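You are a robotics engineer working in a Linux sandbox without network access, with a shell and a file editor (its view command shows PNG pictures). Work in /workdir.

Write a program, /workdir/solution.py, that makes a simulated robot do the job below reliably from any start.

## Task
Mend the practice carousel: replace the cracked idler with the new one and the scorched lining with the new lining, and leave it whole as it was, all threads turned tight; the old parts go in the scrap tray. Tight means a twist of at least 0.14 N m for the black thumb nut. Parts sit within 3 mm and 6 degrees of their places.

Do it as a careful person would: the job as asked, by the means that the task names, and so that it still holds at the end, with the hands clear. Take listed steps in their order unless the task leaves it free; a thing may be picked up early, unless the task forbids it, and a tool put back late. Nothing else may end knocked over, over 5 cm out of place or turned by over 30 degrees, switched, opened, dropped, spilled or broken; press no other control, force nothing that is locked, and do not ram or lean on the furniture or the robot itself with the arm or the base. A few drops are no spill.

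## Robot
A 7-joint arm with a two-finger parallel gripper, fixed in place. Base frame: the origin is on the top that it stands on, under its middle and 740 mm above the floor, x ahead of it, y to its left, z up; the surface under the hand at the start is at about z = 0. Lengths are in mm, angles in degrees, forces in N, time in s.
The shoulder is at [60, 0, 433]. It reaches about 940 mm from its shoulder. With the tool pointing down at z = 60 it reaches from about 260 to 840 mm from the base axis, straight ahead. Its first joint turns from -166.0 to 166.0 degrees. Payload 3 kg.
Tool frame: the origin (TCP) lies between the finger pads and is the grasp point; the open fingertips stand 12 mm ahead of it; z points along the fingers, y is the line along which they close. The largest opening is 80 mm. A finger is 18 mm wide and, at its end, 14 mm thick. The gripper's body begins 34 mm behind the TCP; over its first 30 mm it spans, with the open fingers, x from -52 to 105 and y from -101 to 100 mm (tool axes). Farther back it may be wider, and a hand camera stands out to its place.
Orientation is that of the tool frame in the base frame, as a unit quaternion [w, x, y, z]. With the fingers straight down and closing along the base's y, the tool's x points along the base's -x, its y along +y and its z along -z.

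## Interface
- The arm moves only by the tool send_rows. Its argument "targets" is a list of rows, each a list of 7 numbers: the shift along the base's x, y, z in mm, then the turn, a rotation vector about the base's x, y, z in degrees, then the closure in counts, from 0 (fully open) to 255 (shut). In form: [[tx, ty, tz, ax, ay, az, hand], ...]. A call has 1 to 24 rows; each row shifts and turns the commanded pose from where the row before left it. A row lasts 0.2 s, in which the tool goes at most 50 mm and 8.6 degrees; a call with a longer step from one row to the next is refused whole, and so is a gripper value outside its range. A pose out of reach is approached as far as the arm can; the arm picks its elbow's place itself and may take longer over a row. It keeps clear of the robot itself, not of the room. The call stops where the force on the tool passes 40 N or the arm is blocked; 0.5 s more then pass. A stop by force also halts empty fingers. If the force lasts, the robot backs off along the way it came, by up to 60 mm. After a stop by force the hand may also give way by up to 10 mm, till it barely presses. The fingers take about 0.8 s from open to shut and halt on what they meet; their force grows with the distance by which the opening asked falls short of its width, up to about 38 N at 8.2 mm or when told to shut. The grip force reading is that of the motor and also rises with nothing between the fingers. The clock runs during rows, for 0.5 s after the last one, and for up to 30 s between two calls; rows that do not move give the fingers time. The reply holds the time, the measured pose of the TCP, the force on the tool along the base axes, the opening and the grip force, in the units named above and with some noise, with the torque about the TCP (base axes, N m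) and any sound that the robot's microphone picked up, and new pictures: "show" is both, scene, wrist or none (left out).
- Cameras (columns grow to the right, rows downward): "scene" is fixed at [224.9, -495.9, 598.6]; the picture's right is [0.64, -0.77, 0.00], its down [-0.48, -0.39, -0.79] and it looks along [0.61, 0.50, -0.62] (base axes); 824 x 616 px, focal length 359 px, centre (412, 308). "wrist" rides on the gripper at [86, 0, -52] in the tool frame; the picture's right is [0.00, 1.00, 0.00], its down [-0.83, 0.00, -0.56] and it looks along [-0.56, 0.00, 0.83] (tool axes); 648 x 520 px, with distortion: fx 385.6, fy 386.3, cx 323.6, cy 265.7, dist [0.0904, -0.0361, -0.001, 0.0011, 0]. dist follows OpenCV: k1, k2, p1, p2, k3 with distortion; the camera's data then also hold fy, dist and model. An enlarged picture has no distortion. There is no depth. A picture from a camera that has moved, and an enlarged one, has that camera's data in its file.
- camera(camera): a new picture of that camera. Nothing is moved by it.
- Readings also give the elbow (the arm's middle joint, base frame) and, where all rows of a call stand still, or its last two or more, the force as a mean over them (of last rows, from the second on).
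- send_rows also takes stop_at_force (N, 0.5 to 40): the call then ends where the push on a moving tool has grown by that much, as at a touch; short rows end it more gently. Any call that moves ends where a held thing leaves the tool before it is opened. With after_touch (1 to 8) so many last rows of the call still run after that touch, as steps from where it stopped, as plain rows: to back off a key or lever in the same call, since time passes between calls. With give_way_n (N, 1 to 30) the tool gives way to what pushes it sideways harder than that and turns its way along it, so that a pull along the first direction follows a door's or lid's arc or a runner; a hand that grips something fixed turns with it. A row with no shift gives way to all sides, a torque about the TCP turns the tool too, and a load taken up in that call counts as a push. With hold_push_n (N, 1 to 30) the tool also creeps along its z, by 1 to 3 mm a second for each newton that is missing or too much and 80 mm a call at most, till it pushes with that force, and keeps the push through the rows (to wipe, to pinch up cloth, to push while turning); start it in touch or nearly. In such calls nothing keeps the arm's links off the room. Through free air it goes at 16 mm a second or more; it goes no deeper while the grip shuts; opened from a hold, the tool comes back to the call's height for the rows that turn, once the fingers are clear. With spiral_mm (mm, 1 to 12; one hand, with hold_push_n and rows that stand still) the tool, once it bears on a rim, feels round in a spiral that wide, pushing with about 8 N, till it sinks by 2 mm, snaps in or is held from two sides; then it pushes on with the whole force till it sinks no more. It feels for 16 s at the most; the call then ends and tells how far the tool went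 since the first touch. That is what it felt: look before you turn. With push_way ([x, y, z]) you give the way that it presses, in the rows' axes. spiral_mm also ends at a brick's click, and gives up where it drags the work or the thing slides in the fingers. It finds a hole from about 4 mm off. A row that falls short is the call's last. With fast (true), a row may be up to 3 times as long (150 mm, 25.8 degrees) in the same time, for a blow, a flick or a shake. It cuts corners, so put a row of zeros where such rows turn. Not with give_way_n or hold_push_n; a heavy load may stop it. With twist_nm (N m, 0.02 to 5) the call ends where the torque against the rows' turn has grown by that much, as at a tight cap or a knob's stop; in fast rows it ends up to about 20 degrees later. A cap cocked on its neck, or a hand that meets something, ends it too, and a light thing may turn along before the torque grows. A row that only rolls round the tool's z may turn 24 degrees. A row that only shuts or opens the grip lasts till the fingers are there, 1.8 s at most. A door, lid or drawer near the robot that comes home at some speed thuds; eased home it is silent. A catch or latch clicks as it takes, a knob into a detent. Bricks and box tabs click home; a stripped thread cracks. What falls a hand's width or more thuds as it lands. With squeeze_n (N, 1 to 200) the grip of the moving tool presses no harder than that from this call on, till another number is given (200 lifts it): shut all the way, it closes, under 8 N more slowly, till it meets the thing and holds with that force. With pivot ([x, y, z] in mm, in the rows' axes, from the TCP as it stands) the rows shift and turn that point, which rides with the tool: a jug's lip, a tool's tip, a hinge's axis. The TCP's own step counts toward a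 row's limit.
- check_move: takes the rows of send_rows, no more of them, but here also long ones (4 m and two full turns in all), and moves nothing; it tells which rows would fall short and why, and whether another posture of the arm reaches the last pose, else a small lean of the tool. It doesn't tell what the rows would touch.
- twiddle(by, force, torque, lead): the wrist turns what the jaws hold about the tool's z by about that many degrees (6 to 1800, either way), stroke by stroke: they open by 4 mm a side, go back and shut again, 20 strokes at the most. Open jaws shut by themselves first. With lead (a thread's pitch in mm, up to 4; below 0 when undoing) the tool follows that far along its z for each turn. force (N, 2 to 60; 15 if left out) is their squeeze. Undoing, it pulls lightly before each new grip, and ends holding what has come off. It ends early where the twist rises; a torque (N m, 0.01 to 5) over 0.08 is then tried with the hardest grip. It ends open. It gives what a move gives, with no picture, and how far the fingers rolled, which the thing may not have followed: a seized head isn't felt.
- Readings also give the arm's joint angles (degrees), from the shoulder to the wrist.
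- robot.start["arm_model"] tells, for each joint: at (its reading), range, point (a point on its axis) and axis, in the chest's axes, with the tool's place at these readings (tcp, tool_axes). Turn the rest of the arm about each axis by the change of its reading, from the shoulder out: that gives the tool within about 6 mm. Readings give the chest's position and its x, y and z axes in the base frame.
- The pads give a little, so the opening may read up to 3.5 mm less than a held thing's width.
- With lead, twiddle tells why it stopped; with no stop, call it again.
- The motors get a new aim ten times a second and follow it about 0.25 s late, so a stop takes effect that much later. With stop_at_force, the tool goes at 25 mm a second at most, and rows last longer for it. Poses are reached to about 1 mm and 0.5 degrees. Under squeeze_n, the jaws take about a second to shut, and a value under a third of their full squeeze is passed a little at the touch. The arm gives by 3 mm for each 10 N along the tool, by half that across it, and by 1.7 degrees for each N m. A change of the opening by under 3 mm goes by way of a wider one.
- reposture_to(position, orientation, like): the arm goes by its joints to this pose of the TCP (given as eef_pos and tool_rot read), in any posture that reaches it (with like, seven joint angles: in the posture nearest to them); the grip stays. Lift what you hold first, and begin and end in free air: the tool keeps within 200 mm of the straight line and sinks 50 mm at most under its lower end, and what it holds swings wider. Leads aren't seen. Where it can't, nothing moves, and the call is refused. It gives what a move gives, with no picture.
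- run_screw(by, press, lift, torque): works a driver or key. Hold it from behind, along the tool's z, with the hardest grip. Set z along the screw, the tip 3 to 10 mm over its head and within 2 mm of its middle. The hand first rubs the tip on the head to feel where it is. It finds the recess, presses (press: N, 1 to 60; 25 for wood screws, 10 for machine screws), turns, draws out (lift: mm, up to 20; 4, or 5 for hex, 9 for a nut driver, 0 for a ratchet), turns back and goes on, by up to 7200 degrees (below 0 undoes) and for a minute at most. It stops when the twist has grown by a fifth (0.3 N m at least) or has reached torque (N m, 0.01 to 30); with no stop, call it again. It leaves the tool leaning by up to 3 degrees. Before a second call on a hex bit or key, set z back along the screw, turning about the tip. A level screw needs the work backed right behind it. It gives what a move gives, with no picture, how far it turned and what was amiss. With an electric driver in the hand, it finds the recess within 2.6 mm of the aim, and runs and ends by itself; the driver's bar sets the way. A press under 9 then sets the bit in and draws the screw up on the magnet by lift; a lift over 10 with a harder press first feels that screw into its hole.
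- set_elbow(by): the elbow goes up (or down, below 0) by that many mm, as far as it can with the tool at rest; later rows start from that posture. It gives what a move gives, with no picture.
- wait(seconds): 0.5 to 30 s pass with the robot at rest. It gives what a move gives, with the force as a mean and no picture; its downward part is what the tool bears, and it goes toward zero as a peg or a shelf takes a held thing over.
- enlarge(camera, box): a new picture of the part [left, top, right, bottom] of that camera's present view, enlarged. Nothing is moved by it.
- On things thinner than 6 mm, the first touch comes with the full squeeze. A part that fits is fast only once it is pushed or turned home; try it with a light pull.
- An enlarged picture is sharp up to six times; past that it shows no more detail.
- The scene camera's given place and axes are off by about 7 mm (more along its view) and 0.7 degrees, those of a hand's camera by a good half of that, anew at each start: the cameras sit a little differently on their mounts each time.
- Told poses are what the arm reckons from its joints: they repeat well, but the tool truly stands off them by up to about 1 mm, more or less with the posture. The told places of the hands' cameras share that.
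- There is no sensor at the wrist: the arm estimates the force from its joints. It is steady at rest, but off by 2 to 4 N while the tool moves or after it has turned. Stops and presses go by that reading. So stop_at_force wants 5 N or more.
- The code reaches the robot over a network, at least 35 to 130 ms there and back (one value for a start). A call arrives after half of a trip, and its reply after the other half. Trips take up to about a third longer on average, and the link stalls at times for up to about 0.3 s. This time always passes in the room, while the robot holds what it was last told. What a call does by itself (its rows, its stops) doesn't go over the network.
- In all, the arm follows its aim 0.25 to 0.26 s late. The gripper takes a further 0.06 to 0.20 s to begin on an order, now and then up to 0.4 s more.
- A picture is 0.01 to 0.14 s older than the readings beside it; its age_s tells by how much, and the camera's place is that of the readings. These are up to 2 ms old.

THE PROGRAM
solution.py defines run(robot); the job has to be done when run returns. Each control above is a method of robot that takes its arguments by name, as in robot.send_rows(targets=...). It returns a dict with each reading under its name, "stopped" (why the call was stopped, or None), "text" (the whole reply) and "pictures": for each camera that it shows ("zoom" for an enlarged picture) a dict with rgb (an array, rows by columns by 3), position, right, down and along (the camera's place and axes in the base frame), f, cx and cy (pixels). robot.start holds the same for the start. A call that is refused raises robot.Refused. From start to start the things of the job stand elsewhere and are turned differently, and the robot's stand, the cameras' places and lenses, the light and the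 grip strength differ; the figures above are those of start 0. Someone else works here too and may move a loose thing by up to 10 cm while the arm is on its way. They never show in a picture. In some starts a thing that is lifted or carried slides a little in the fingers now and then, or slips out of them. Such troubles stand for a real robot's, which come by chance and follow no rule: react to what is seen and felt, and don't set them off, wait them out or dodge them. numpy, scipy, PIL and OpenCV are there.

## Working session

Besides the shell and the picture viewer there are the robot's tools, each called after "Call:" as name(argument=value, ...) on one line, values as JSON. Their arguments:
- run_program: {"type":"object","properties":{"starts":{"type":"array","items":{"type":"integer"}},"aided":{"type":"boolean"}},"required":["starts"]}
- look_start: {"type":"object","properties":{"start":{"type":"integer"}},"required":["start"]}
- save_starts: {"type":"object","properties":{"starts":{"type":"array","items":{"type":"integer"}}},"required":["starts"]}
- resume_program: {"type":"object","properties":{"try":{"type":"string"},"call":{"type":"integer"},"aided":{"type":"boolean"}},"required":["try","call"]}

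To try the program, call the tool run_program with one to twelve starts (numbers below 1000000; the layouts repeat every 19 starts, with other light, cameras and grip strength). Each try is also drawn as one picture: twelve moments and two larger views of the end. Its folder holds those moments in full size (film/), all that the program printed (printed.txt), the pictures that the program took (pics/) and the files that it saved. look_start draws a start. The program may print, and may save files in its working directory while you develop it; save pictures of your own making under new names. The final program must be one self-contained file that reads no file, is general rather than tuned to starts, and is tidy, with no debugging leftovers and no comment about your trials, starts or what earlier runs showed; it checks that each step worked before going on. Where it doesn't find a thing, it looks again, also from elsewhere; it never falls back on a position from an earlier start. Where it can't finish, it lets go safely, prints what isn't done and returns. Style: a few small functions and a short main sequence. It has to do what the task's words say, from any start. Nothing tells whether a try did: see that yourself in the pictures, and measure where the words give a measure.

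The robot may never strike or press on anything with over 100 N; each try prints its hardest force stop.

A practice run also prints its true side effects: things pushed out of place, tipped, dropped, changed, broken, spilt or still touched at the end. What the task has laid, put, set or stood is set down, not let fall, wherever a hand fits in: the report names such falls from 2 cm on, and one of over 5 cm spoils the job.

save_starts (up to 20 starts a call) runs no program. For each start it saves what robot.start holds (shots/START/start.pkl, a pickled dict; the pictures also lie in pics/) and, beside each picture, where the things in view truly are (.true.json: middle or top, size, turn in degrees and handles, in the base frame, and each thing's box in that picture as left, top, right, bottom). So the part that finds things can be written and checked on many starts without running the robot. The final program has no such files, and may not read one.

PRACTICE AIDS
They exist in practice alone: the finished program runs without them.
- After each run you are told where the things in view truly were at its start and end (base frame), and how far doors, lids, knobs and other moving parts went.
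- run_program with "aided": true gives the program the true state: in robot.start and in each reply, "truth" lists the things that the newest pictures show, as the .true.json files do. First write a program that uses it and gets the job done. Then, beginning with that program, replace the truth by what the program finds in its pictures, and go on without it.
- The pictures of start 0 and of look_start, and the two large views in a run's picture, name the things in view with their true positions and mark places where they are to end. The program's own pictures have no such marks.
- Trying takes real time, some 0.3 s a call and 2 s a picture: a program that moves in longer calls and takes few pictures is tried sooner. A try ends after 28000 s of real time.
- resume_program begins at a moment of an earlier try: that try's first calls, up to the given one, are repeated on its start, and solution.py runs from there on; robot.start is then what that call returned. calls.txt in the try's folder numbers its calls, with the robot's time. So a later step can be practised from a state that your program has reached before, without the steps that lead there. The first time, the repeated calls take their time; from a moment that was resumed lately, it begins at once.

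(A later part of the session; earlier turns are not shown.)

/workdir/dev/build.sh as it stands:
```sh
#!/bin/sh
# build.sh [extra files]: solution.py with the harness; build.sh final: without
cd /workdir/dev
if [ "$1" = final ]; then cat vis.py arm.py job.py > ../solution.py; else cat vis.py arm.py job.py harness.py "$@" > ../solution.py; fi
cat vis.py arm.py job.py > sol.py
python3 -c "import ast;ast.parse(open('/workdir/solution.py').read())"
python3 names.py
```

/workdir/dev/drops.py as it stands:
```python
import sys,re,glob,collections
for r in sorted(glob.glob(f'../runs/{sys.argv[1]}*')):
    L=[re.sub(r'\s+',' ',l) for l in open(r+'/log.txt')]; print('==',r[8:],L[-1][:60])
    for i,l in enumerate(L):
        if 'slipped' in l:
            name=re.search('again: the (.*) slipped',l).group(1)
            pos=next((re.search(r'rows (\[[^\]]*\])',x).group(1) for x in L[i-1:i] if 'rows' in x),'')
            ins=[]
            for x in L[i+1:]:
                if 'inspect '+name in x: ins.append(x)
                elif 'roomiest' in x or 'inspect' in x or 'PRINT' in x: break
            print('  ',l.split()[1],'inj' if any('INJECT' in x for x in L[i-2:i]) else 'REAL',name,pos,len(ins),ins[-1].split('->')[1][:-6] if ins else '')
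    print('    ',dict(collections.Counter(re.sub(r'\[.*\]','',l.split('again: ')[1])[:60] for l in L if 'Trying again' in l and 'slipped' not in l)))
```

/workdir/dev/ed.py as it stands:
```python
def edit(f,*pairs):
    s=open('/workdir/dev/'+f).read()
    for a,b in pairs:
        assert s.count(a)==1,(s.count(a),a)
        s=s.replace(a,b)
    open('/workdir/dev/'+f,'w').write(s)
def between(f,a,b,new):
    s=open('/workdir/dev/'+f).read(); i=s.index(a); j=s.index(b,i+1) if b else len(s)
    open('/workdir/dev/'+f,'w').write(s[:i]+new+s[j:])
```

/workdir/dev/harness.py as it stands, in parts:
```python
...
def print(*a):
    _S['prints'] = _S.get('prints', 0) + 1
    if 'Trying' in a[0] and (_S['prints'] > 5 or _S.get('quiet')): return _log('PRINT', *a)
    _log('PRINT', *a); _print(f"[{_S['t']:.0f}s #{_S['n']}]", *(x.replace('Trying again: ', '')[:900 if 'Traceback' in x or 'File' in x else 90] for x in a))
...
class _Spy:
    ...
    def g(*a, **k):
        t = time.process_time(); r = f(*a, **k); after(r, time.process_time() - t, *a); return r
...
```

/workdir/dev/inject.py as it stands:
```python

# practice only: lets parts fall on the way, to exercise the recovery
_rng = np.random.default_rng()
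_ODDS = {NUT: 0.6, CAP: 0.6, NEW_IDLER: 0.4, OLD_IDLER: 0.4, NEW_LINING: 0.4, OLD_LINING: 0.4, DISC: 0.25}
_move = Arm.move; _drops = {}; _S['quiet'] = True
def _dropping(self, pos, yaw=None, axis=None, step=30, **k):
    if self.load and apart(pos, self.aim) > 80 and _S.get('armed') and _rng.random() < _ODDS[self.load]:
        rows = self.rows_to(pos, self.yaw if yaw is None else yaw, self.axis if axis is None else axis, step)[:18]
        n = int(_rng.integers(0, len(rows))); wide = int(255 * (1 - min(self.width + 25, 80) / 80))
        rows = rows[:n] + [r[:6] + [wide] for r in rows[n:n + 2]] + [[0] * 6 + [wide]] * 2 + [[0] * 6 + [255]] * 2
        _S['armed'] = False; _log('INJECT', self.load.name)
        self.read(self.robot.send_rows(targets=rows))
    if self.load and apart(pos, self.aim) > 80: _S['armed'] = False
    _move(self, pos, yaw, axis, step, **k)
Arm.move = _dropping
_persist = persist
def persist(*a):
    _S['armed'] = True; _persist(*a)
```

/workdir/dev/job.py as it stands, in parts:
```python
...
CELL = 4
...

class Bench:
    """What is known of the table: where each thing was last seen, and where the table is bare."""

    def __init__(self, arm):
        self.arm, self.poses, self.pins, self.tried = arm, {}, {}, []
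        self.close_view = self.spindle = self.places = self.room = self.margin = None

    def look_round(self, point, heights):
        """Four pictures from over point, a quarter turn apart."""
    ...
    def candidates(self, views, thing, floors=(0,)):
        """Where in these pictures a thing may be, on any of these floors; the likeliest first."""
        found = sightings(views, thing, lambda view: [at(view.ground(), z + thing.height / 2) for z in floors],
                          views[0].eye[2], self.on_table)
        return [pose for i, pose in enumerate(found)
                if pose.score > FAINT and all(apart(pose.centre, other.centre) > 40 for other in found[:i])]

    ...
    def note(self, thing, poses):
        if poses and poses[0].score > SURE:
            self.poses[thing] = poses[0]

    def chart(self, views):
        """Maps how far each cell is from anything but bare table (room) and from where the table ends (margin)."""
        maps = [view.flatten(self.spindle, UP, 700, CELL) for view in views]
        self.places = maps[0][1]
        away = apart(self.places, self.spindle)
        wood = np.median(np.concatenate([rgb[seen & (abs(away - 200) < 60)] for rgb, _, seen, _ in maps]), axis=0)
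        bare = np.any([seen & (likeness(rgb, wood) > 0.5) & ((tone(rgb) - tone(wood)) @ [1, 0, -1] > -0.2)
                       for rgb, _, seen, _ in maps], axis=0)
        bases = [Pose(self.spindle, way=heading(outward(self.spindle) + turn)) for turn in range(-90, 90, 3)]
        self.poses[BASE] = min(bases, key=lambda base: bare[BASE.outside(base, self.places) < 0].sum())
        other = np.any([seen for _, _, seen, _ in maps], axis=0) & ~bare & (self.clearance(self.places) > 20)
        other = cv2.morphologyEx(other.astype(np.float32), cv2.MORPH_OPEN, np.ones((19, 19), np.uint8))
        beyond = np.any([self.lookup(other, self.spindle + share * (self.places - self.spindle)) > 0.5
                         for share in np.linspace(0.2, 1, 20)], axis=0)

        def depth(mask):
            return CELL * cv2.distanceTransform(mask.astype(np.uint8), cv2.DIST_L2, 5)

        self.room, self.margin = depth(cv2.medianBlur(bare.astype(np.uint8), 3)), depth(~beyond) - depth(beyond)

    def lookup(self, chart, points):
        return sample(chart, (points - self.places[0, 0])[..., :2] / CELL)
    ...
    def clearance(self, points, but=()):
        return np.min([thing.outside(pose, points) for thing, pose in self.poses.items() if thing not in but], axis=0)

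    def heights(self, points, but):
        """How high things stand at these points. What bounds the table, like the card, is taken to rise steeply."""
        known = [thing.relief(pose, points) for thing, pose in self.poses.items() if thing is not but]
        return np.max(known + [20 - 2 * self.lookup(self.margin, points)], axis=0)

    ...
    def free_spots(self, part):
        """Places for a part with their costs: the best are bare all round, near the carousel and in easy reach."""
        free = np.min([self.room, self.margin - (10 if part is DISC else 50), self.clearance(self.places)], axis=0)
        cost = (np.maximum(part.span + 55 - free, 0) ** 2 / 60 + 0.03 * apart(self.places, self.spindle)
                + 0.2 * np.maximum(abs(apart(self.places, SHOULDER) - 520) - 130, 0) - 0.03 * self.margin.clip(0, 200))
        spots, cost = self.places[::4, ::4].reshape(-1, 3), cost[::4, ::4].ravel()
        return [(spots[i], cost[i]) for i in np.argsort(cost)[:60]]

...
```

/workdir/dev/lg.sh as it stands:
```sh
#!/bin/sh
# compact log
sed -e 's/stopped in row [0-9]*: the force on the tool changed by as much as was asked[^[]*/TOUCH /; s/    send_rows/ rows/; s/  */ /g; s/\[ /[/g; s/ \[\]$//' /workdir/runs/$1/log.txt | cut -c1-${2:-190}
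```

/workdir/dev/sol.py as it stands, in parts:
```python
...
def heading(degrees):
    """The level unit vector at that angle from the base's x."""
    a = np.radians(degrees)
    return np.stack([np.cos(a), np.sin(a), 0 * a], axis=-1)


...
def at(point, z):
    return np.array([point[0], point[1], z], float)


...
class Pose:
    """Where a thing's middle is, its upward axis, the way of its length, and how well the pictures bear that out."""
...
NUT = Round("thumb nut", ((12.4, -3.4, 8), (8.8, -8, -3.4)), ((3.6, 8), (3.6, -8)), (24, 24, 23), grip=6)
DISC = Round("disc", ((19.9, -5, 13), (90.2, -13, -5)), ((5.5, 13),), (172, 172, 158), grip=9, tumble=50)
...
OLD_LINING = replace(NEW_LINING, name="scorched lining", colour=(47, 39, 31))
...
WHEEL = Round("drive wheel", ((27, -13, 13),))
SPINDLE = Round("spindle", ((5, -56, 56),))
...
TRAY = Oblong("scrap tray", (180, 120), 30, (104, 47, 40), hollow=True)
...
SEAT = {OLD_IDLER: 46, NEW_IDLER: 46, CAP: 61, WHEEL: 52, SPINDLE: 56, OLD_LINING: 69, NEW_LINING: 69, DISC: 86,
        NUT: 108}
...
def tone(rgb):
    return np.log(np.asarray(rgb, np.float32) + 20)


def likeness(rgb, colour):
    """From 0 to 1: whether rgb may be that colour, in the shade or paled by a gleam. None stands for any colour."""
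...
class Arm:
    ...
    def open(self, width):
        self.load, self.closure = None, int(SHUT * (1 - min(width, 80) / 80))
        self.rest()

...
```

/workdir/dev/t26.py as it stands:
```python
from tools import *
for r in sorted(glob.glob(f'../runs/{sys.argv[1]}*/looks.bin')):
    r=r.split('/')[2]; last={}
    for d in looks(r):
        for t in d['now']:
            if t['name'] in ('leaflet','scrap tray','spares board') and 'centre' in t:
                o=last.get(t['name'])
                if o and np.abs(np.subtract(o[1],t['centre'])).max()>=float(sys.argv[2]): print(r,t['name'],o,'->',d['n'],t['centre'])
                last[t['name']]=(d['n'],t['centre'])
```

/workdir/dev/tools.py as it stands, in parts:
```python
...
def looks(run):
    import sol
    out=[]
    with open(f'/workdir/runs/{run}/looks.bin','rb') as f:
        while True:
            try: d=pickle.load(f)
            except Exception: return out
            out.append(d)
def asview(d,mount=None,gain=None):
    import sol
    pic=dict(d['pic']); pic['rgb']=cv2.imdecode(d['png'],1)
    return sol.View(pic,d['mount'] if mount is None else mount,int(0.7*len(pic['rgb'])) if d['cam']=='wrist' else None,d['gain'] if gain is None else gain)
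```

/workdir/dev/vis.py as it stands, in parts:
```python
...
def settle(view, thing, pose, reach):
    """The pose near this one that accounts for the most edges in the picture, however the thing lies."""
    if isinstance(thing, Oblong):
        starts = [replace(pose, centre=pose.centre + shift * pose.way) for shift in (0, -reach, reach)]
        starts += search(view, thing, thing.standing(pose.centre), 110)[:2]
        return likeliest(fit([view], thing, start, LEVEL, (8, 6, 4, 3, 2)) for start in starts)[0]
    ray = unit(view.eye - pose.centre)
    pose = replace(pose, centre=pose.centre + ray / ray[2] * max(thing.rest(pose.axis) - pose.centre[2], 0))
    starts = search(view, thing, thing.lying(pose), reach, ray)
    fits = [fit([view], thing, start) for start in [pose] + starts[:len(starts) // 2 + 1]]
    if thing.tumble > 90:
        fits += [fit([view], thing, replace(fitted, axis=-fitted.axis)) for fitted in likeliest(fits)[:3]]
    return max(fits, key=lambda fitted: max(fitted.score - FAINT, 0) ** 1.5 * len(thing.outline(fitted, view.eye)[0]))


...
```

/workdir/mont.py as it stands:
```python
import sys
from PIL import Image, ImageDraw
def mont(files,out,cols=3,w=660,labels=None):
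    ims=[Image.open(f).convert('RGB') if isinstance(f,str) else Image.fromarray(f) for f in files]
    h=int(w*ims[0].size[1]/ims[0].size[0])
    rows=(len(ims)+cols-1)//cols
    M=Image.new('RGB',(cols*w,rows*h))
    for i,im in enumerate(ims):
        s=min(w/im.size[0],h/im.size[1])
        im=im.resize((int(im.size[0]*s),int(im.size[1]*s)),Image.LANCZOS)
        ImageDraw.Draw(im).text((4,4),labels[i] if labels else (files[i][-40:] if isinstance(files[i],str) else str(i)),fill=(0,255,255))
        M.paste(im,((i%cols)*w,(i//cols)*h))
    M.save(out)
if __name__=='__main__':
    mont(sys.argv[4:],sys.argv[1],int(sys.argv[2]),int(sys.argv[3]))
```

View /workdir/v/a.png

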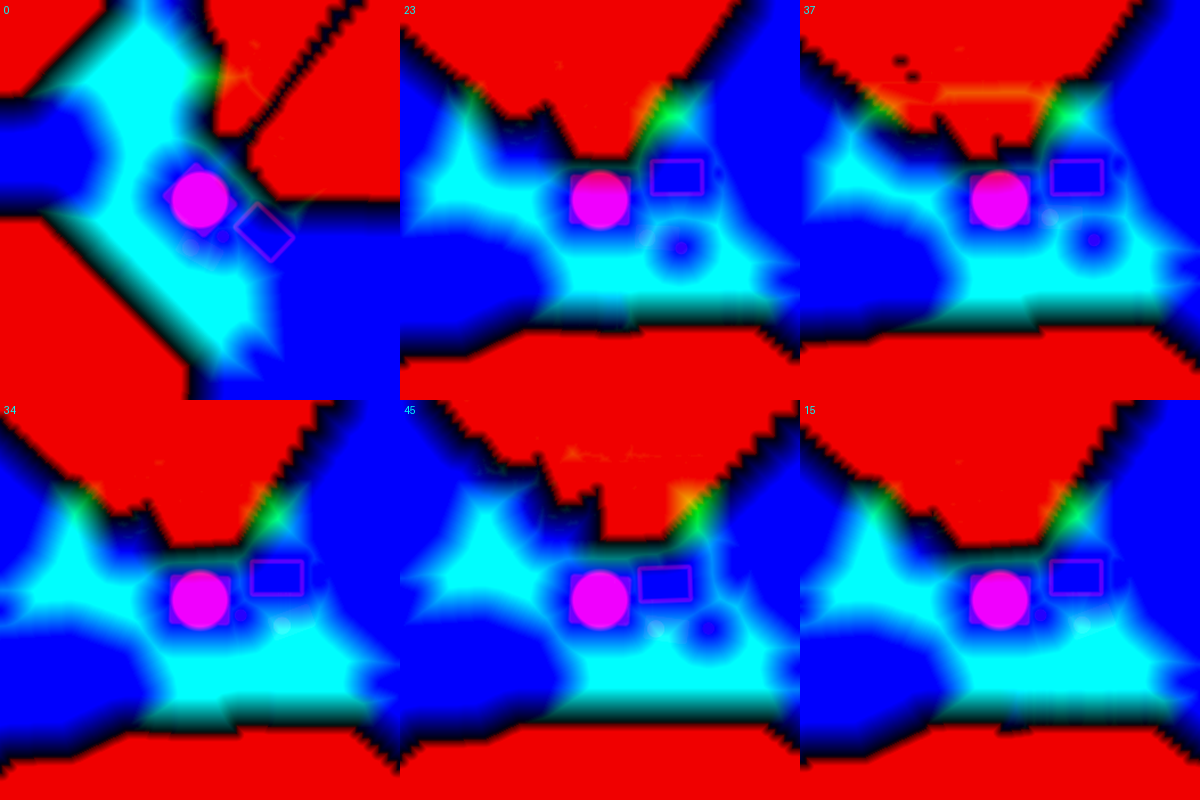

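```bash
cd /workdir/dev && python3 - <<'E'
from ed import *
edit('job.py',
('''        bare = np.any([seen & (likeness(rgb, wood) > 0.5) & ((tone(rgb) - tone(wood)) @ [1, 0, -1] > -0.2)
                       for rgb, _, seen, _ in maps], axis=0)
''','''        bare = broad(np.any([seen & (likeness(rgb, wood) > 0.5) & ((tone(rgb) - tone(wood)) @ [1, 0, -1] > -0.2)
                             for rgb, _, seen, _ in maps], axis=0), 9) > 0
'''),
('''        other = np.any([seen for _, _, seen, _ in maps], axis=0) & ~bare & (self.clearance(self.places) > 20)
        other = cv2.morphologyEx(other.astype(np.float32), cv2.MORPH_OPEN, np.ones((19, 19), np.uint8))
''','''        other = broad(np.any([seen for _, _, seen, _ in maps], axis=0) & ~bare & (self.clearance(self.places) > 20), 19)
'''),
('''
        def depth(mask):
            return CELL * cv2.distanceTransform(mask.astype(np.uint8), cv2.DIST_L2, 5)

        self.room, self.margin = depth(cv2.medianBlur(bare.astype(np.uint8), 3)), depth(~beyond) - depth(beyond)
''','''        self.room, self.margin = inland(bare), inland(~beyond) - inland(beyond)
'''),
('class Bench:','''def broad(mask, cells):
    """The mask without its parts that are narrower than so many cells."""
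    return cv2.morphologyEx(mask.astype(np.float32), cv2.MORPH_OPEN, np.ones((cells, cells), np.uint8))


def inland(mask):
    """How far each cell lies within the mask."""
    return CELL * cv2.distanceTransform(mask.astype(np.uint8), cv2.DIST_L2, 5)


class Bench:'''))
E
./build.sh; cat > t27.py <<'E'
from tools import *
from sol import *
ims=[];L=[]
for s in (0,23,37,34,45,15):
    D=looks(f'027_start{s}'); line=[l for l in open(f'../runs/027_start{s}/log.txt') if 'explored' in l][0]
    import re; g=re.findall(r'\[([^\]]*)\]',line); mount=np.array(g[0].split(),float); gain=np.array(g[1].split(','),float)
    V=[asview(d,mount,gain) for d in D]; b=Bench(None); b.spindle=np.array(g[2].split(),float)
    b.poses={part: Pose(at(b.spindle, SEAT[part])) for part in (SPINDLE, WHEEL, OLD_LINING, DISC, NUT)}
    c=b.candidates(V[:16],TRAY); print(s,[(p.centre,round(p.score,2)) for p in c]); b.note(TRAY,c); b.chart(V)
    im=np.stack([np.clip(b.heights(b.places, None), 0, 80) * 3,np.clip(b.room, 0, 127) * 2,np.clip(b.margin, 0, 127) * 2], -1).astype(np.uint8)
    t=D[-1]['truth']['leaflet']; c=np.array(t['centre']); e=[c+k*210*heading(t['yaw'])-105*heading(t['yaw']+90.) for k in (-1,1)]
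    cv2.line(im,*[tuple(((p-b.places[0,0])[:2]/4).astype(int).tolist()) for p in e],(255,255,255))
    for part,col in ((NUT,(0,0,0)),(DISC,(255,255,0))):
        for p,_ in b.free_spots(part): cv2.circle(im,tuple(((p-b.places[0,0])[:2]/4).astype(int).tolist()),1,col)
    ims.append(im[::-1].copy());L.append(str(s))
mont(ims,'/workdir/v/a.png',3,400,L)
E
python3 t27.py
```

```text
unused: [] long: [] lines 1018
0 [(array([ 845.91, -267.95,   15.  ]), np.float64(0.74)), (array([-83.96, 446.46,  15.  ]), np.float64(0.52)), (array([151.55, 720.66,  15.  ]), np.float64(0.46)), (array([1016.37,  225.04,   15.  ]), np.float64(0.44))]
23 [(array([722.05, 409.47,  15.  ]), np.float64(0.94)), (array([-109.96, -514.48,   15.  ]), np.float64(0.57)), (array([570.91, 823.19,  15.  ]), np.float64(0.48)), (array([255.  , 545.87,  15.  ]), np.float64(0.47))]
37 [(array([720.3 , 358.73,  15.  ]), np.float64(0.94)), (array([ -86.53, -457.25,   15.  ]), np.float64(0.65)), (array([570.28, 803.97,  15.  ]), np.float64(0.5))]
34 [(array([720.36, 408.98,  15.  ]), np.float64(0.95)), (array([ -83.42, -435.34,   15.  ]), np.float64(0.62)), (array([-112.62, -510.07,   15.  ]), np.float64(0.61)), (array([195.6 , 592.09,  15.  ]), np.float64(0.3))]
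45 [(array([628.34, 333.86,  15.  ]), np.float64(0.96)), (array([-128.77, -480.48,   15.  ]), np.float64(0.6)), (array([583.43, 321.12,  15.  ]), np.float64(0.46))]
15 [(array([716.54, 408.88,  15.  ]), np.float64(0.94)), (array([ 18.07, 787.  ,  15.  ]), np.float64(0.44)), (array([ 138.26, -414.53,   15.  ]), np.float64(0.35)), (array([194.85, 588.63,  15.  ]), np.float64(0.33))]
```

View /workdir/v/a.png

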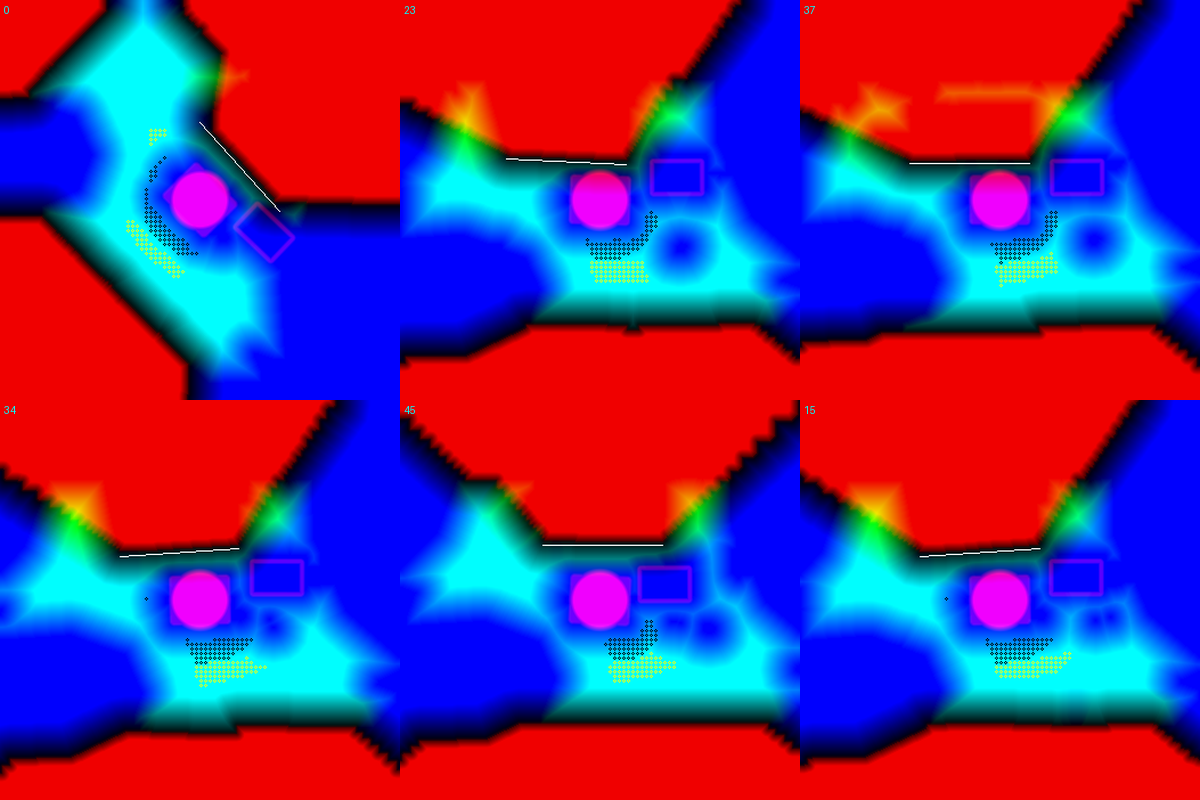

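```bash
cd /workdir/dev && python3 - <<'E'
from ed import *
edit('vis.py',('for shift in (0, -reach, reach)]','for shift in range(-48, 49, 12)]'))
E
./build.sh; python3 t27.py | sed 's/np.float64//g; s/array//g; s/  */ /g' | cut -c1-110; grep -h -e 'SCRAP cracked' -e 'roomiest cracked' -e 'inspect cracked' ../runs/026_start{20,22}/log.txt | sed 's/  */ /g' | cut -c1-150
```

```text
unused: [] long: [] lines 1018
0 [(([ 867.2 , -287.87, 15. ]), (0.9)), (([-83.96, 446.46, 15. ]), (0.52)), (([151.55, 720.66, 15. ]), (0.46))
23 [(([722.05, 409.47, 15. ]), (0.94)), (([-109.96, -514.48, 15. ]), (0.57)), (([570.91, 823.19, 15. ]), (0.48
37 [(([720.3 , 358.73, 15. ]), (0.94)), (([ -86.53, -457.25, 15. ]), (0.65)), (([570.28, 803.97, 15. ]), (0.5)
34 [(([720.44, 408.79, 15. ]), (0.95)), (([ -83.42, -435.34, 15. ]), (0.62)), (([-112.62, -510.07, 15. ]), (0.
45 [(([628.34, 333.86, 15. ]), (0.96)), (([-128.77, -480.48, 15. ]), (0.6)), (([583.43, 321.12, 15. ]), (0.46)
15 [(([716.54, 408.88, 15. ]), (0.94)), (([ 18.07, 787. , 15. ]), (0.44)), (([ 138.26, -414.53, 15. ]), (0.35)
 477.7 #178 inspect cracked idler [444.7 129.0 46.0] -> [444.6 129.2 45.7] tilt 0.4 sc 0.86 | err [-0.4 -0.8 -0.3] ttilt 0 1.9s
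 506.5 #199 roomiest cracked idler [714.2 208.8 11.0] 18 0 0.0 1.2s
 521.3 #204 SCRAP cracked idler [715.2 207.9 19.3] hold [-0.3 0.0 8.3]
 527.1 #209 inspect cracked idler [714.2 208.8 11.0] -> [715.2 207.6 10.5] tilt 0.3 sc 0.93 | err [-0.8 -0.4 -0.5] ttilt 0 1.9s
 480.4 #173 inspect cracked idler [396.8 230.2 46.0] -> [396.8 230.6 45.8] tilt 0.5 sc 0.85 | err [ 1.8 0.6 -0.2] ttilt 0 1.8s
 506.4 #189 roomiest cracked idler [648.4 310.7 11.0] 28 0 0.0 1.4s
 521.7 #194 SCRAP cracked idler [647.6 310.0 19.0] hold [-0.0 -0.2 7.6]
 527.6 #199 inspect cracked idler [648.4 310.7 11.0] -> [648.3 309.0 10.9] tilt 0.4 sc 0.91 | err [ 1.3 0.0 -0.1] ttilt 0 1.7s
```

```bash
cd /workdir/dev && ./build.sh inject.py
```

```text
unused: [] long: [] lines 1018
```

Call:
run_program(starts=[23,35,36,37,39,40,41,46,47,57], aided=true)

```text
start 23: the program ran to its end; ended at 1292 s after 618 calls; force stops 0; side effects: none; picture: runs/028_start23/film.png
truly, at the start (base frame, mm): new idler middle [732.0, 162.0, 12.0], turned -121.0 degrees; new lining middle [611.0, 201.0, 22.0], turned -3.0 degrees; carousel disc middle [450.0, 330.0, 86.0], turned 0.0 degrees; black thumb nut middle [450.0, 330.0, 108.0], turned 0.0 degrees; scrap tray top [720.0, 410.0, 4.0], turned 0.0 degrees; leaflet middle [340.0, 572.0, 133.0], turned -3.0 degrees
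truly, at the end (base frame, mm): carousel disc middle [450.0, 330.0, 86.0], turned -76.0 degrees; black thumb nut middle [450.0, 330.0, 108.0], turned -54.0 degrees; cracked idler middle [745.0, 408.0, 11.0], turned 31.0 degrees; scorched lining middle [694.0, 411.0, 8.0], turned 59.0 degrees; scrap tray top [718.0, 408.0, 4.0], turned 0.0 degrees; leaflet middle [340.0, 572.0, 133.0], turned -3.0 degrees; spares board middle [649.0, 199.0, 13.0], turned -3.0 degrees; scrap tray middle [718.0, 408.0, 15.0], turned 0.0 degrees
[1285s #617] The carousel is mended.

start 35: the program ran to its end; ended at 1372 s after 748 calls; force stops 0; side effects: none; picture: runs/028_start35/film.png
truly, at the start (base frame, mm): new idler middle [677.0, 222.0, 12.0], turned 101.0 degrees; new lining middle [641.0, 148.0, 22.0], turned 28.0 degrees; carousel disc middle [450.0, 280.0, 86.0], turned 0.0 degrees; black thumb nut middle [450.0, 280.0, 108.0], turned 0.0 degrees; scrap tray top [720.0, 360.0, 4.0], turned 0.0 degrees; leaflet middle [329.0, 557.0, 133.0], turned 5.0 degrees; spares board middle [675.0, 165.0, 13.0], turned 28.0 degrees; scrap tray middle [720.0, 360.0, 15.0], turned 0.0 degrees
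truly, at the end (base frame, mm): drive wheel middle [450.0, 279.0, 52.0], turned 0.0 degrees; new idler middle [495.0, 280.0, 46.0], turned 144.0 degrees; new lining middle [638.0, 146.0, 22.0], turned 22.0 degrees; carousel disc middle [534.0, -4.0, 13.0], turned 4.0 degrees; idler cap middle [517.0, 170.0, 9.0], turned -103.0 degrees; black thumb nut middle [437.0, 124.0, 8.0], turned 51.0 degrees; cracked idler middle [749.0, 361.0, 22.0], turned 119.0 degrees; scorched lining middle [694.0, 360.0, 8.0], turned 40.0 degrees; scrap tray top [721.0, 360.0, 4.0], turned 0.0 degrees; spares board middle [673.0, 164.0, 13.0], turned 28.0 degrees; scrap tray middle [721.0, 360.0, 15.0], turned 0.0 degrees
[1368s #747] Stopped, as it failed too often. Not done: fit the idler cap; fit the new lining; fit the

start 36: the program ran to its end; ended at 1230 s after 580 calls; force stops 0; side effects: none; picture: runs/028_start36/film.png
truly, at the start (base frame, mm): new idler middle [656.0, 156.0, 7.0], turned -67.0 degrees; new lining middle [783.0, 158.0, 22.0], turned 11.0 degrees; carousel disc middle [550.0, 280.0, 86.0], turned 0.0 degrees; black thumb nut middle [550.0, 280.0, 108.0], turned 0.0 degrees; scrap tray top [778.0, 335.0, 4.0], turned -4.0 degrees; leaflet middle [448.0, 522.0, 133.0], turned 1.0 degrees
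truly, at the end (base frame, mm): carousel disc middle [550.0, 280.0, 86.0], turned 1.0 degrees; black thumb nut middle [550.0, 280.0, 108.0], turned 144.0 degrees; cracked idler middle [798.0, 333.0, 11.0], turned 24.0 degrees; scorched lining middle [742.0, 337.0, 8.0], turned 36.0 degrees; scrap tray top [778.0, 335.0, 4.0], turned -4.0 degrees; leaflet middle [448.0, 522.0, 133.0], turned 1.0 degrees; scrap tray middle [778.0, 335.0, 15.0], turned -4.0 degrees; spares board middle [820.0, 165.0, 13.0], turned 11.0 degrees
[1224s #579] The carousel is mended.

start 37: the program ran to its end; ended at 1461 s after 718 calls; force stops 0; side effects: none; picture: runs/028_start37/film.png
truly, at the start (base frame, mm): new idler middle [779.0, 139.0, 7.0], turned 50.0 degrees; new lining middle [622.0, 222.0, 22.0], turned -3.0 degrees; carousel disc middle [450.0, 280.0, 86.0], turned 0.0 degrees; black thumb nut middle [450.0, 280.0, 108.0], turned 0.0 degrees; scrap tray top [720.0, 360.0, 4.0], turned 0.0 degrees
truly, at the end (base frame, mm): carousel disc middle [449.0, 280.0, 86.0], turned 0.0 degrees; black thumb nut middle [450.0, 280.0, 108.0], turned 97.0 degrees; cracked idler middle [747.0, 358.0, 11.0], turned 18.0 degrees; scorched lining middle [695.0, 358.0, 8.0], turned 40.0 degrees; scrap tray top [721.0, 360.0, 4.0], turned 0.0 degrees; leaflet middle [345.0, 515.0, 133.0], turned 0.0 degrees; spares board middle [660.0, 219.0, 13.0], turned -3.0 degrees; scrap tray middle [721.0, 360.0, 15.0], turned 0.0 degrees
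[1455s #717] The carousel is mended.

start 39: the program ran to its end; ended at 1951 s after 984 calls; force stops 0; side effects: none; picture: runs/028_start39/film.png
truly, at the start (base frame, mm): new idler middle [537.0, 106.0, 7.0], turned -77.0 degrees; new lining middle [684.0, 54.0, 22.0], turned 7.0 degrees; carousel disc middle [400.0, 130.0, 86.0], turned 0.0 degrees; black thumb nut middle [400.0, 130.0, 108.0], turned 0.0 degrees; scrap tray top [670.0, 210.0, 4.0], turned 0.0 degrees
truly, at the end (base frame, mm): carousel disc middle [400.0, 131.0, 86.0], turned 2.0 degrees; black thumb nut middle [400.0, 130.0, 108.0], turned -2.0 degrees; cracked idler middle [714.0, 210.0, 11.0], turned 86.0 degrees; scorched lining middle [662.0, 210.0, 8.0], turned 74.0 degrees; scrap tray top [671.0, 210.0, 4.0], turned 0.0 degrees; leaflet middle [400.0, 403.0, 133.0], turned -5.0 degrees; scrap tray middle [671.0, 210.0, 15.0], turned 0.0 degrees; spares board middle [721.0, 58.0, 13.0], turned 7.0 degrees
[1946s #983] The carousel is mended.

start 40: the program ran to its end; ended at 1621 s after 780 calls; force stops 0; side effects: none; picture: runs/028_start40/film.png
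truly, at the start (base frame, mm): new idler middle [872.0, 162.0, 7.0], turned -148.0 degrees; new lining middle [703.0, 95.0, 22.0], turned 20.0 degrees; carousel disc middle [500.0, 180.0, 86.0], turned 0.0 degrees; black thumb nut middle [500.0, 180.0, 108.0], turned 0.0 degrees; scrap tray top [770.0, 260.0, 4.0], turned 0.0 degrees
truly, at the end (base frame, mm): carousel disc middle [500.0, 180.0, 86.0], turned -116.0 degrees; black thumb nut middle [500.0, 180.0, 108.0], turned 18.0 degrees; cracked idler middle [797.0, 261.0, 11.0], turned 20.0 degrees; scorched lining middle [742.0, 260.0, 8.0], turned 40.0 degrees; scrap tray top [771.0, 261.0, 4.0], turned 0.0 degrees; leaflet middle [440.0, 410.0, 133.0], turned -2.0 degrees; spares board middle [738.0, 108.0, 13.0], turned 20.0 degrees; scrap tray middle [771.0, 261.0, 15.0], turned 0.0 degrees
[1614s #779] The carousel is mended.

start 41: the program ran to its end; ended at 1304 s after 613 calls; force stops 0; side effects: none; picture: runs/028_start41/film.png
truly, at the start (base frame, mm): new idler middle [619.0, 153.0, 12.0], turned 72.0 degrees; new lining middle [524.0, 74.0, 22.0], turned 16.0 degrees; carousel disc middle [350.0, 230.0, 86.0], turned 0.0 degrees; black thumb nut middle [350.0, 230.0, 108.0], turned 0.0 degrees; scrap tray top [620.0, 310.0, 4.0], turned 0.0 degrees; spares board middle [561.0, 85.0, 13.0], turned 16.0 degrees
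truly, at the end (base frame, mm): carousel disc middle [350.0, 230.0, 86.0], turned 1.0 degrees; black thumb nut middle [350.0, 230.0, 108.0], turned 46.0 degrees; cracked idler middle [647.0, 309.0, 11.0], turned 27.0 degrees; scorched lining middle [593.0, 310.0, 8.0], turned 41.0 degrees; scrap tray top [620.0, 310.0, 4.0], turned 0.0 degrees; leaflet middle [380.0, 504.0, 133.0], turned 4.0 degrees; spares board middle [560.0, 85.0, 13.0], turned 16.0 degrees; scrap tray middle [620.0, 310.0, 15.0], turned 0.0 degrees
[1299s #612] The carousel is mended.

start 46: the program ran to its end; ended at 1382 s after 660 calls; force stops 0; side effects: none; picture: runs/028_start46/film.png
truly, at the start (base frame, mm): new idler middle [811.0, 204.0, 14.0], turned -178.0 degrees; new lining middle [704.0, 155.0, 22.0], turned 25.0 degrees; carousel disc middle [450.0, 280.0, 86.0], turned 0.0 degrees; black thumb nut middle [450.0, 280.0, 108.0], turned 0.0 degrees; scrap tray top [720.0, 360.0, 4.0], turned 0.0 degrees
truly, at the end (base frame, mm): carousel disc middle [450.0, 280.0, 86.0], turned -95.0 degrees; black thumb nut middle [450.0, 280.0, 108.0], turned -58.0 degrees; cracked idler middle [747.0, 361.0, 11.0], turned 19.0 degrees; scorched lining middle [693.0, 360.0, 8.0], turned 35.0 degrees; scrap tray top [720.0, 360.0, 4.0], turned 0.0 degrees; leaflet middle [339.0, 538.0, 133.0], turned -13.0 degrees; scrap tray middle [720.0, 360.0, 15.0], turned 0.0 degrees; spares board middle [739.0, 171.0, 13.0], turned 25.0 degrees
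[1377s #659] The carousel is mended.

start 47: the program ran to its end; ended at 1658 s after 863 calls; force stops 0; side effects: none; picture: runs/028_start47/film.png
truly, at the start (base frame, mm): new idler middle [800.0, 126.0, 14.0], turned -154.0 degrees; new lining middle [714.0, 146.0, 22.0], turned 17.0 degrees; carousel disc middle [550.0, 280.0, 86.0], turned 0.0 degrees; black thumb nut middle [550.0, 280.0, 108.0], turned 0.0 degrees; scrap tray top [820.0, 360.0, 4.0], turned 0.0 degrees; spares board middle [751.0, 157.0, 13.0], turned 17.0 degrees
truly, at the end (base frame, mm): carousel disc middle [550.0, 280.0, 86.0], turned -66.0 degrees; black thumb nut middle [588.0, 74.0, 12.0], turned 98.0 degrees; cracked idler middle [777.0, 360.0, 19.0], turned 64.0 degrees; scorched lining middle [776.0, 361.0, 8.0], turned 75.0 degrees; scrap tray top [819.0, 359.0, 4.0], turned 0.0 degrees; spares board middle [750.0, 158.0, 13.0], turned 17.0 degrees
[1654s #862] Stopped, as it failed too often. Not done: fit and tighten the thumb nut.

start 57: the program ran to its end; ended at 1151 s after 587 calls; force stops 0; side effects: spinner idler worn was dropped, not set down; picture: runs/028_start57/film.png
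truly, at the start (base frame, mm): new idler middle [702.0, -284.0, 7.0], turned 14.0 degrees; new lining middle [587.0, -318.0, 22.0], turned -30.0 degrees; carousel disc middle [622.0, -156.0, 86.0], turned -45.0 degrees; black thumb nut middle [622.0, -156.0, 108.0], turned -45.0 degrees; scrap tray top [870.0, -290.0, 4.0], turned -45.0 degrees; spares board middle [620.0, -337.0, 13.0], turned -30.0 degrees
truly, at the end (base frame, mm): drive wheel middle [622.0, -155.0, 52.0], turned -48.0 degrees; new idler middle [702.0, -284.0, 7.0], turned 14.0 degrees; new lining middle [587.0, -318.0, 22.0], turned -30.0 degrees; carousel disc middle [403.0, -264.0, 13.0], turned -37.0 degrees; idler cap middle [480.0, 9.0, 7.0], turned -158.0 degrees; black thumb nut middle [465.0, -72.0, 8.0], turned 173.0 degrees; cracked idler middle [819.0, -311.0, 22.0], turned -45.0 degrees; scorched lining middle [838.0, -260.0, 8.0], turned -18.0 degrees; scrap tray top [867.0, -289.0, 4.0], turned -45.0 degrees; spares board middle [620.0, -337.0, 13.0], turned -30.0 degrees
[1146s #586] Stopped, as it failed too often. Not done: scrap the cracked idler; fit the new idler; fit
```

```bash
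cd /workdir/dev && ./build.sh final; python3 drops.py 028
```

```text
unused: [] long: [] lines 1018
== 028_start23 1285.2 #617 PRINT The carousel is mended. 
   #94 inj thumb nut  2  [443.2 298.6 89.3] tilt 0.4 sc 0.57 | err [1.2 0.6 0.3] ttilt 0
   #141 inj disc [482.2 159.6 146.3] 1  [477.3 181.1 32.3] tilt 12.2 sc 0.77 | err [ 2.3 0.1 -1.7] ttilt 14
   #191 inj scorched lining  1  [611.9 368.1 19.0] tilt 38.2 sc 0.79 | err [ 1.9 0.1 -1.0] ttilt 38
   #247 inj idler cap [504.2 190.5 148.2] 1  [506.8 191.1 4.5] tilt 4.7 sc 0.93 | err [ 1.8 1.1 -2.5] ttilt 0
   #405 inj idler cap [512.1 246.5 148.8] 1  [516.3 229.7 3.4] tilt 5.2 sc 0.92 | err [ 1.3 1.7 -3.6] ttilt 0
   #551 inj thumb nut  2  [437.8 245.8 87.5] tilt 1.2 sc 0.66 | err [ 1.8 -0.2 0.5] ttilt 2
     {}
== 028_start35 1367.5 #747 PRINT Stopped, as it failed too often. Not done:
   #96 inj thumb nut  3  [451.1 264.9 106.3] tilt 1.4 sc 0.73 | err [-0.9 0.9 -0.7] ttilt 0
   #221 inj idler cap  2  [516.0 168.9 12.0] tilt 84.5 sc 0.79 | err [-1.0 -1.1 3.0] ttilt 86
   #270 inj cracked idler [574.8 308.0 167.0] 13  [471.1 226.8 107.9] tilt 47.4 sc 0.45 | err [-131.9 -72.2 89.9] ttilt 90
   #492 REAL new idler [676.8 221.5 105.8] 1  [677.6 216.4 14.1] tilt 24.7 sc 0.97 | err [-0.4 -0.6 0.1] ttilt 25
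   #514 inj new idler [682.1 173.6 148.1] 2  [694.1 103.1 6.8] tilt 0.2 sc 0.98 | err [-0.9 0.1 -0.2] ttilt 0
     {"the arm didn't get to : stopped in row 8: the force on the t": 14, 'the cracked idler is no longer where it was. ': 1, 'something keeps the fingers from the idler cap. ': 1}
== 028_start36 1224.1 #579 PRINT The carousel is mended. 
   #400 inj new lining [677.7 211.2 147.0] 2  [717.7 189.0 8.1] tilt 10.0 sc 0.81 | err [-1.3 0.0 -0.9] ttilt 10
     {"the carousel doesn't show from close by. ": 1}
== 028_start37 1455.0 #717 PRINT The carousel is mended. 
   #233 inj cracked idler  2  [570.1 321.4 7.0] tilt 0.1 sc 0.92 | err [ 0.1 -0.6 -0.0] ttilt 180
   #308 inj new idler  1  [649.1 203.0 23.1] tilt 30.5 sc 0.97 | err [ 0.1 -0.0 0.1] ttilt 31
   #394 inj idler cap  2  [503.3 227.1 41.7] tilt 179.8 sc 0.94 | err [-0.7 0.1 -1.3] ttilt 180
   #650 inj thumb nut  2  [452.0 262.5 106.3] tilt 3.5 sc 0.63 | err [-1.0 0.5 -0.7] ttilt 0
     {}
== 028_start39 1945.8 #983 PRINT The carousel is mended. 
   #95 inj thumb nut  2  [442.4 80.4 89.2] tilt 0.9 sc 0.74 | err [-1.6 -1.6 0.2] ttilt 0
   #146 inj disc  2  [396.7 -53.9 12.6] tilt 0.1 sc 0.87 | err [-1.3 -0.9 -0.4] ttilt 0
   #205 inj scorched lining [609.3 190.5 188.7] 1  [634.7 187.5 6.7] tilt 0.2 sc 0.91 | err [-1.3 -0.5 -1.3] ttilt 180
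   #267 inj idler cap  2  [465.5 107.3 44.3] tilt 179.0 sc 0.96 | err [-1.5 -1.7 1.3] ttilt 180
   #349 inj cracked idler [514.1 152.7 164.0] 2  [526.9 186.8 6.5] tilt 0.4 sc 0.90 | err [-1.1 -1.2 -0.5] ttilt 0
   #709 inj idler cap [618.7 -56.9 148.3] 2  [546.6 -88.3 3.8] tilt 5.2 sc 0.93 | err [-1.4 0.7 -3.2] ttilt 0
   #823 REAL disc [ 434.0 -124.8 41.3] 1  [ 433.5 -126.2 12.8] tilt 0.1 sc 0.86 | err [-1.5 -1.2 -0.2] ttilt 0
   #847 inj disc [421.3 -41.3 147.2] 2  [427.8 -81.0 12.7] tilt 0.1 sc 0.86 | err [-1.2 -1.0 -0.3] ttilt 0
   #907 inj thumb nut [463.2 75.7 147.0] 2  [486.5 53.1 38.2] tilt 2.9 sc 0.68 | err [-1.5 2.1 -5.8] ttilt 0
     {'something keeps the fingers from the idler cap. ': 1}
== 028_start40 1614.5 #779 PRINT The carousel is mended. 
   #100 inj thumb nut  2  [486.7 135.3 90.3] tilt 1.1 sc 0.70 | err [-1.3 -1.7 1.3] ttilt 0
   #355 inj idler cap [488.0 40.4 148.9] 2  [ 400.5 -120.4 11.7] tilt 90.5 sc 0.84 | err [-1.5 -2.4 2.7] ttilt 90
   #453 REAL idler cap [447.3 -75.8 117.8] 2  [375.2 63.9 7.6] tilt 179.8 sc 0.95 | err [-0.8 -1.1 0.6] ttilt 180
   #645 inj disc  2  [501.1 72.3 49.3] tilt 25.0 sc 0.97 | err [-1.9 -0.7 -0.7] ttilt 25
     {'something keeps the fingers from the idler cap. ': 1}
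== 028_start41 1298.8 #612 PRINT The carousel is mended. 
   #94 inj thumb nut  2  [384.8 220.4 88.4] tilt 1.8 sc 0.63 | err [-1.2 -0.6 -0.6] ttilt 0
   #288 inj new idler [560.7 25.8 147.5] 2  [563.6 72.4 21.4] tilt 24.1 sc 0.97 | err [-0.4 -0.6 -0.6] ttilt 156
   #383 inj idler cap [419.2 124.9 148.3] 1  [426.5 88.8 8.0] tilt 0.7 sc 0.95 | err [-0.5 -1.2 1.0] ttilt 0
   #455 inj new lining [393.4 190.4 147.1] 2  [416.0 171.2 39.9] tilt 0.3 sc 0.96 | err [-1.0 -0.8 -0.1] ttilt 0
   #558 inj thumb nut [517.9 191.3 148.5] 1  [534.3 187.4 7.5] tilt 1.1 sc 0.78 | err [-0.7 -0.6 -0.5] ttilt 0
     {}
== 028_start46 1377.1 #659 PRINT The carousel is mended. 
   #98 inj thumb nut  2  [457.2 202.1 88.9] tilt 1.7 sc 0.72 | err [-1.8 -0.9 -0.1] ttilt 0
   #188 inj scorched lining  2  [447.2 279.6 67.9] tilt 0.7 sc 0.76 | err [-2.8 -0.4 -1.1] ttilt 0
   #249 inj idler cap [611.3 219.3 147.6] 1  [585.9 232.8 4.8] tilt 3.8 sc 0.95 | err [-3.1 0.8 -2.2] ttilt 0
   #297 inj cracked idler [628.2 325.9 180.9] 2  [592.8 316.7 7.1] tilt 0.1 sc 0.88 | err [-2.2 -0.3 0.1] ttilt 0
   #428 inj idler cap [536.9 263.7 148.8] 1  [562.5 262.4 -2.7] tilt 6.2 sc 0.92 | err [-2.5 2.4 -9.7] ttilt 0
   #533 inj disc  2  [474.5 172.3 49.2] tilt 24.4 sc 0.97 | err [-2.5 -0.7 0.2] ttilt 24
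     {}
== 028_start47 1653.5 #862 PRINT Stopped, as it failed too often. Not done:
   #156 inj scorched lining [729.5 314.7 198.7] 1  [740.4 315.3 34.3] tilt 0.1 sc 0.85 | err [ 0.4 -0.7 0.3] ttilt 0
   #223 inj idler cap [446.6 156.8 148.5] 2  [302.1 -40.4 11.5] tilt 87.6 sc 0.80 | err [ 0.1 -1.4 2.5] ttilt 88
   #286 inj cracked idler [675.4 300.9 179.2] 2  [709.2 282.5 7.3] tilt 0.2 sc 0.91 | err [ 0.2 -0.5 0.3] ttilt 0
   #444 inj idler cap [572.5 284.2 149.2] 2  [554.0 296.2 74.8] tilt 89.4 sc 0.79 | err [0.0 0.2 0.8] ttilt 90
   #629 inj disc  2  [553.8 135.7 34.4] tilt 14.2 sc 0.94 | err [-0.2 -0.3 -0.6] ttilt 14
   #719 inj thumb nut  2  [425.7 253.6 8.8] tilt 175.5 sc 0.76 | err [-0.3 -0.4 0.8] ttilt 180
     {'the idler cap is no longer where it was. ': 1, "the arm didn't get to : stopped in row 7: the force on the t": 1, "the arm didn't get to : out of reach. ": 12}
== 028_start57 1145.7 #586 PRINT Stopped, as it failed too often. Not done:
   #195 inj idler cap [576.0 -98.0 147.8] 2  [ 597.2 -120.6 42.3] tilt 4.6 sc 0.93 | err [-0.8 0.4 -0.7] ttilt 0
   #255 inj cracked idler  7  [ 461.5 -164.6 93.7] tilt 89.9 sc 0.58 | err [-357.5 146.4 71.7] ttilt 90
     {'the cracked idler is no longer where it was. ': 11, "the fingers didn't close round the cracked idler. ": 2}
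```

```bash
cd /workdir/dev && python3 t26.py 028 3; ./lg.sh 028_start36 200 | head -3; echo; ./lg.sh 028_start35 175 | sed -n '/#55[0-9] /,$p' | head -16; echo; ./lg.sh 028_start47 215 | sed -n '/#719 /,$p' | grep -v cands | head -24
```

```text
028_start57 scrap tray (162, [870.0, -290.0, 15.0]) -> 172 [867.0, -289.0, 15.0]
 84.4 #57 cands disc ['[550.6 285.8 90.5] tilt 0.7 sc 0.99 | err [0.6 5.8 4.5] ttilt 0', '[469.0 321.3 92.4] tilt 1.6 sc 0.53 | err [-81.0 41.3 6.4] ttilt 0', '[347.4 646.1 85.7] tilt 1.8 sc 0.34 | er
 109.3 #72 PRINT Trying again: the carousel doesn't show from close by.
 197.8 #131 cands disc ['[550.5 286.1 90.9] tilt 0.4 sc 0.99 | err [0.5 6.1 4.9] ttilt 0', '[484.6 296.4 80.7] tilt 2.0 sc 0.50 | err [-65.4 16.4 -5.3] ttilt 0', '[263.9 590.6 78.2] tilt 3.7 sc 0.26 |

1080.5 #557 rows [494.7 280.1 54.2] w 34.6 F [0.7, 1.9, -1.2] TOUCH
1081.5 #558 MOUNT new idler [494.7 280.0 54.1] hold [-0.4 -0.4 8.3]
1087.8 #563 inspect new idler [494.9 279.9 46.0] -> [494.7 279.8 46.0] tilt 0.2 sc 0.92 | err [-0.3 -0.2 -0.0] ttilt 0 1.5s
1092.3 #568 inspect idler cap [517.2 168.5 11.9] -> [516.3 168.7 12.1] tilt 85.7 sc 0.79 | err [-0.7 -1.3 3.1] ttilt 86 1.8s
1092.3 #568 roomiest idler cap [516.3 168.7 12.1] 160 30 55.8 0.1s
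1104.9 #575 rows [507.3 172.8 51.1] w 27.6 F [-2.1, -1.3, 1.0] TOUCH
1104.9 #575 PRINT Trying again: the arm didn't get to [516.0 171.0 43.0]: TOUCH 
1110.4 #580 inspect idler cap [515.8 170.5 8.7] -> [516.1 169.0 11.8] tilt 84.2 sc 0.79 | err [-0.9 -1.0 2.8] ttilt 86 1.8s
1110.4 #580 roomiest idler cap [516.1 169.0 11.8] 145 30 105.3 0.1s
1122.6 #587 rows [508.9 176.0 51.4] w 27.6 F [0.7, -0.1, 2.3] TOUCH
1122.6 #587 PRINT Trying again: the arm didn't get to [516.0 171.0 42.0]: TOUCH 
1127.7 #592 inspect idler cap [515.9 170.8 8.2] -> [516.3 169.1 11.9] tilt 85.7 sc 0.80 | err [-0.7 -0.9 2.9] ttilt 86 1.9s
1127.7 #592 roomiest idler cap [516.3 169.1 11.9] -30 0 80.6 0.1s
1142.0 #600 rows [515.5 169.9 48.6] w 27.6 F [-0.7, 0.3, 0.2] TOUCH
1142.0 #600 PRINT Trying again: the arm didn't get to [516.0 170.0 41.0]: TOUCH 
1148.7 #605 inspect idler cap [515.8 170.2 9.3] -> [517.0 168.7 11.8] tilt 95.7 sc 0.79 | err [-0.0 -1.3 2.8] ttilt 86 1.8s

1348.7 #719 PRINT Trying again: the thumb nut slipped out of the fingers.
1352.7 #722 inspect thumb nut [499.9 267.0 8.0] -> [500.5 267.1 8.0] tilt 0.2 sc 0.00 | err [74.5 13.1 -0.0] ttilt 180 1.2s
1363.3 #729 inspect thumb nut [424.4 255.4 5.4] -> [425.7 253.6 8.8] tilt 175.5 sc 0.76 | err [-0.3 -0.4 0.8] ttilt 180 2.5s
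1363.3 #729 roomiest thumb nut [425.7 253.6 8.8] 0 30 103.6 0.1s
1384.5 #740 straddle thumb nut [425.7 254.8 7.7] tilt 179.1 sc 0.72 | err [-0.3 0.8 -0.3] ttilt 180 tcp [425.8 254.9 17.0]
1386.4 #742 grip thumb nut [425.7 254.9 17.0] 22.4 41.8 [74.0 58.0 -24.0 142.0 12.0 -33.0 52.0]
1388.0 #743 roomiest thumb nut [585.6 75.7 8.0] 8 50 0.2 0.0s
1402.4 #747 rows [595.3 76.9 15.4] w 22.4 F [-0.7, -0.4, 0.0] TOUCH
1403.9 #748 PARK thumb nut [595.3 76.9 15.4] hold [4.7 -0.1 8.0]
1403.9 #748 MOUNT thumb nut [595.3 76.9 15.4] hold [4.7 -0.1 8.0]
1411.2 #753 inspect thumb nut [585.6 75.7 8.0] -> [588.5 73.1 13.7] tilt 92.3 sc 0.93 | err [0.5 -0.9 1.7] ttilt 90 2.2s
1411.2 #753 roomiest thumb nut [588.5 73.1 13.7] 8 30 24.8 0.1s
1420.9 #756 rows [558.4 67.2 107.8] w 34.6 F [0.5, 0.0, 0.0] ['out of reach, approached as far as the arm can: row 9 (row 9: joint 6 at its end (1 is at the shoulder); short by 5.0 mm and 0.0 degrees)']
1420.9 #756 PRINT Trying again: the arm didn't get to [559.0 69.0 74.0]: out of reach.
1430.0 #763 inspect thumb nut [588.5 73.1 13.7] -> [588.7 73.6 13.1] tilt 90.1 sc 0.86 | err [0.7 -0.4 1.1] ttilt 90 2.8s
1430.0 #763 roomiest thumb nut [588.7 73.6 13.1] 188 30 42.7 0.1s
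1440.2 #766 rows [561.2 70.1 107.3] w 34.6 F [-1.5, -1.9, 0.5] ['out of reach, approached as far as the arm can: row 9 (row 9: joint 6 at its end (1 is at the shoulder); short by 3.0 mm and 0.0 degrees)']
1440.2 #766 PRINT Trying again: the arm didn't get to [559.0 70.0 73.0]: out of reach.
1452.4 #773 inspect thumb nut [588.7 73.6 13.1] -> [588.2 73.7 13.1] tilt 90.0 sc 0.91 | err [0.2 -0.3 1.1] ttilt 90 2.1s
1452.4 #773 roomiest thumb nut [588.2 73.7 13.1] 18 30 50.2 0.1s
1462.5 #776 rows [559.9 63.5 85.1] w 34.6 F [-0.5, -0.6, -0.3] ['out of reach, approached as far as the arm can: row 14 (row 14: joint 6 at its end (1 is at the shoulder); short by 7.0 mm and 0.0 degrees)']
1462.5 #776 PRINT Trying again: the arm didn't get to [560.0 64.0 73.0]: out of reach.
1473.8 #782 inspect thumb nut [588.2 73.7 13.1] -> [588.4 73.7 13.3] tilt 91.2 sc 0.91 | err [0.4 -0.3 1.3] ttilt 90 2.1s
1473.8 #782 roomiest thumb nut [588.4 73.7 13.3] -2 30 49.1 0.1s
```

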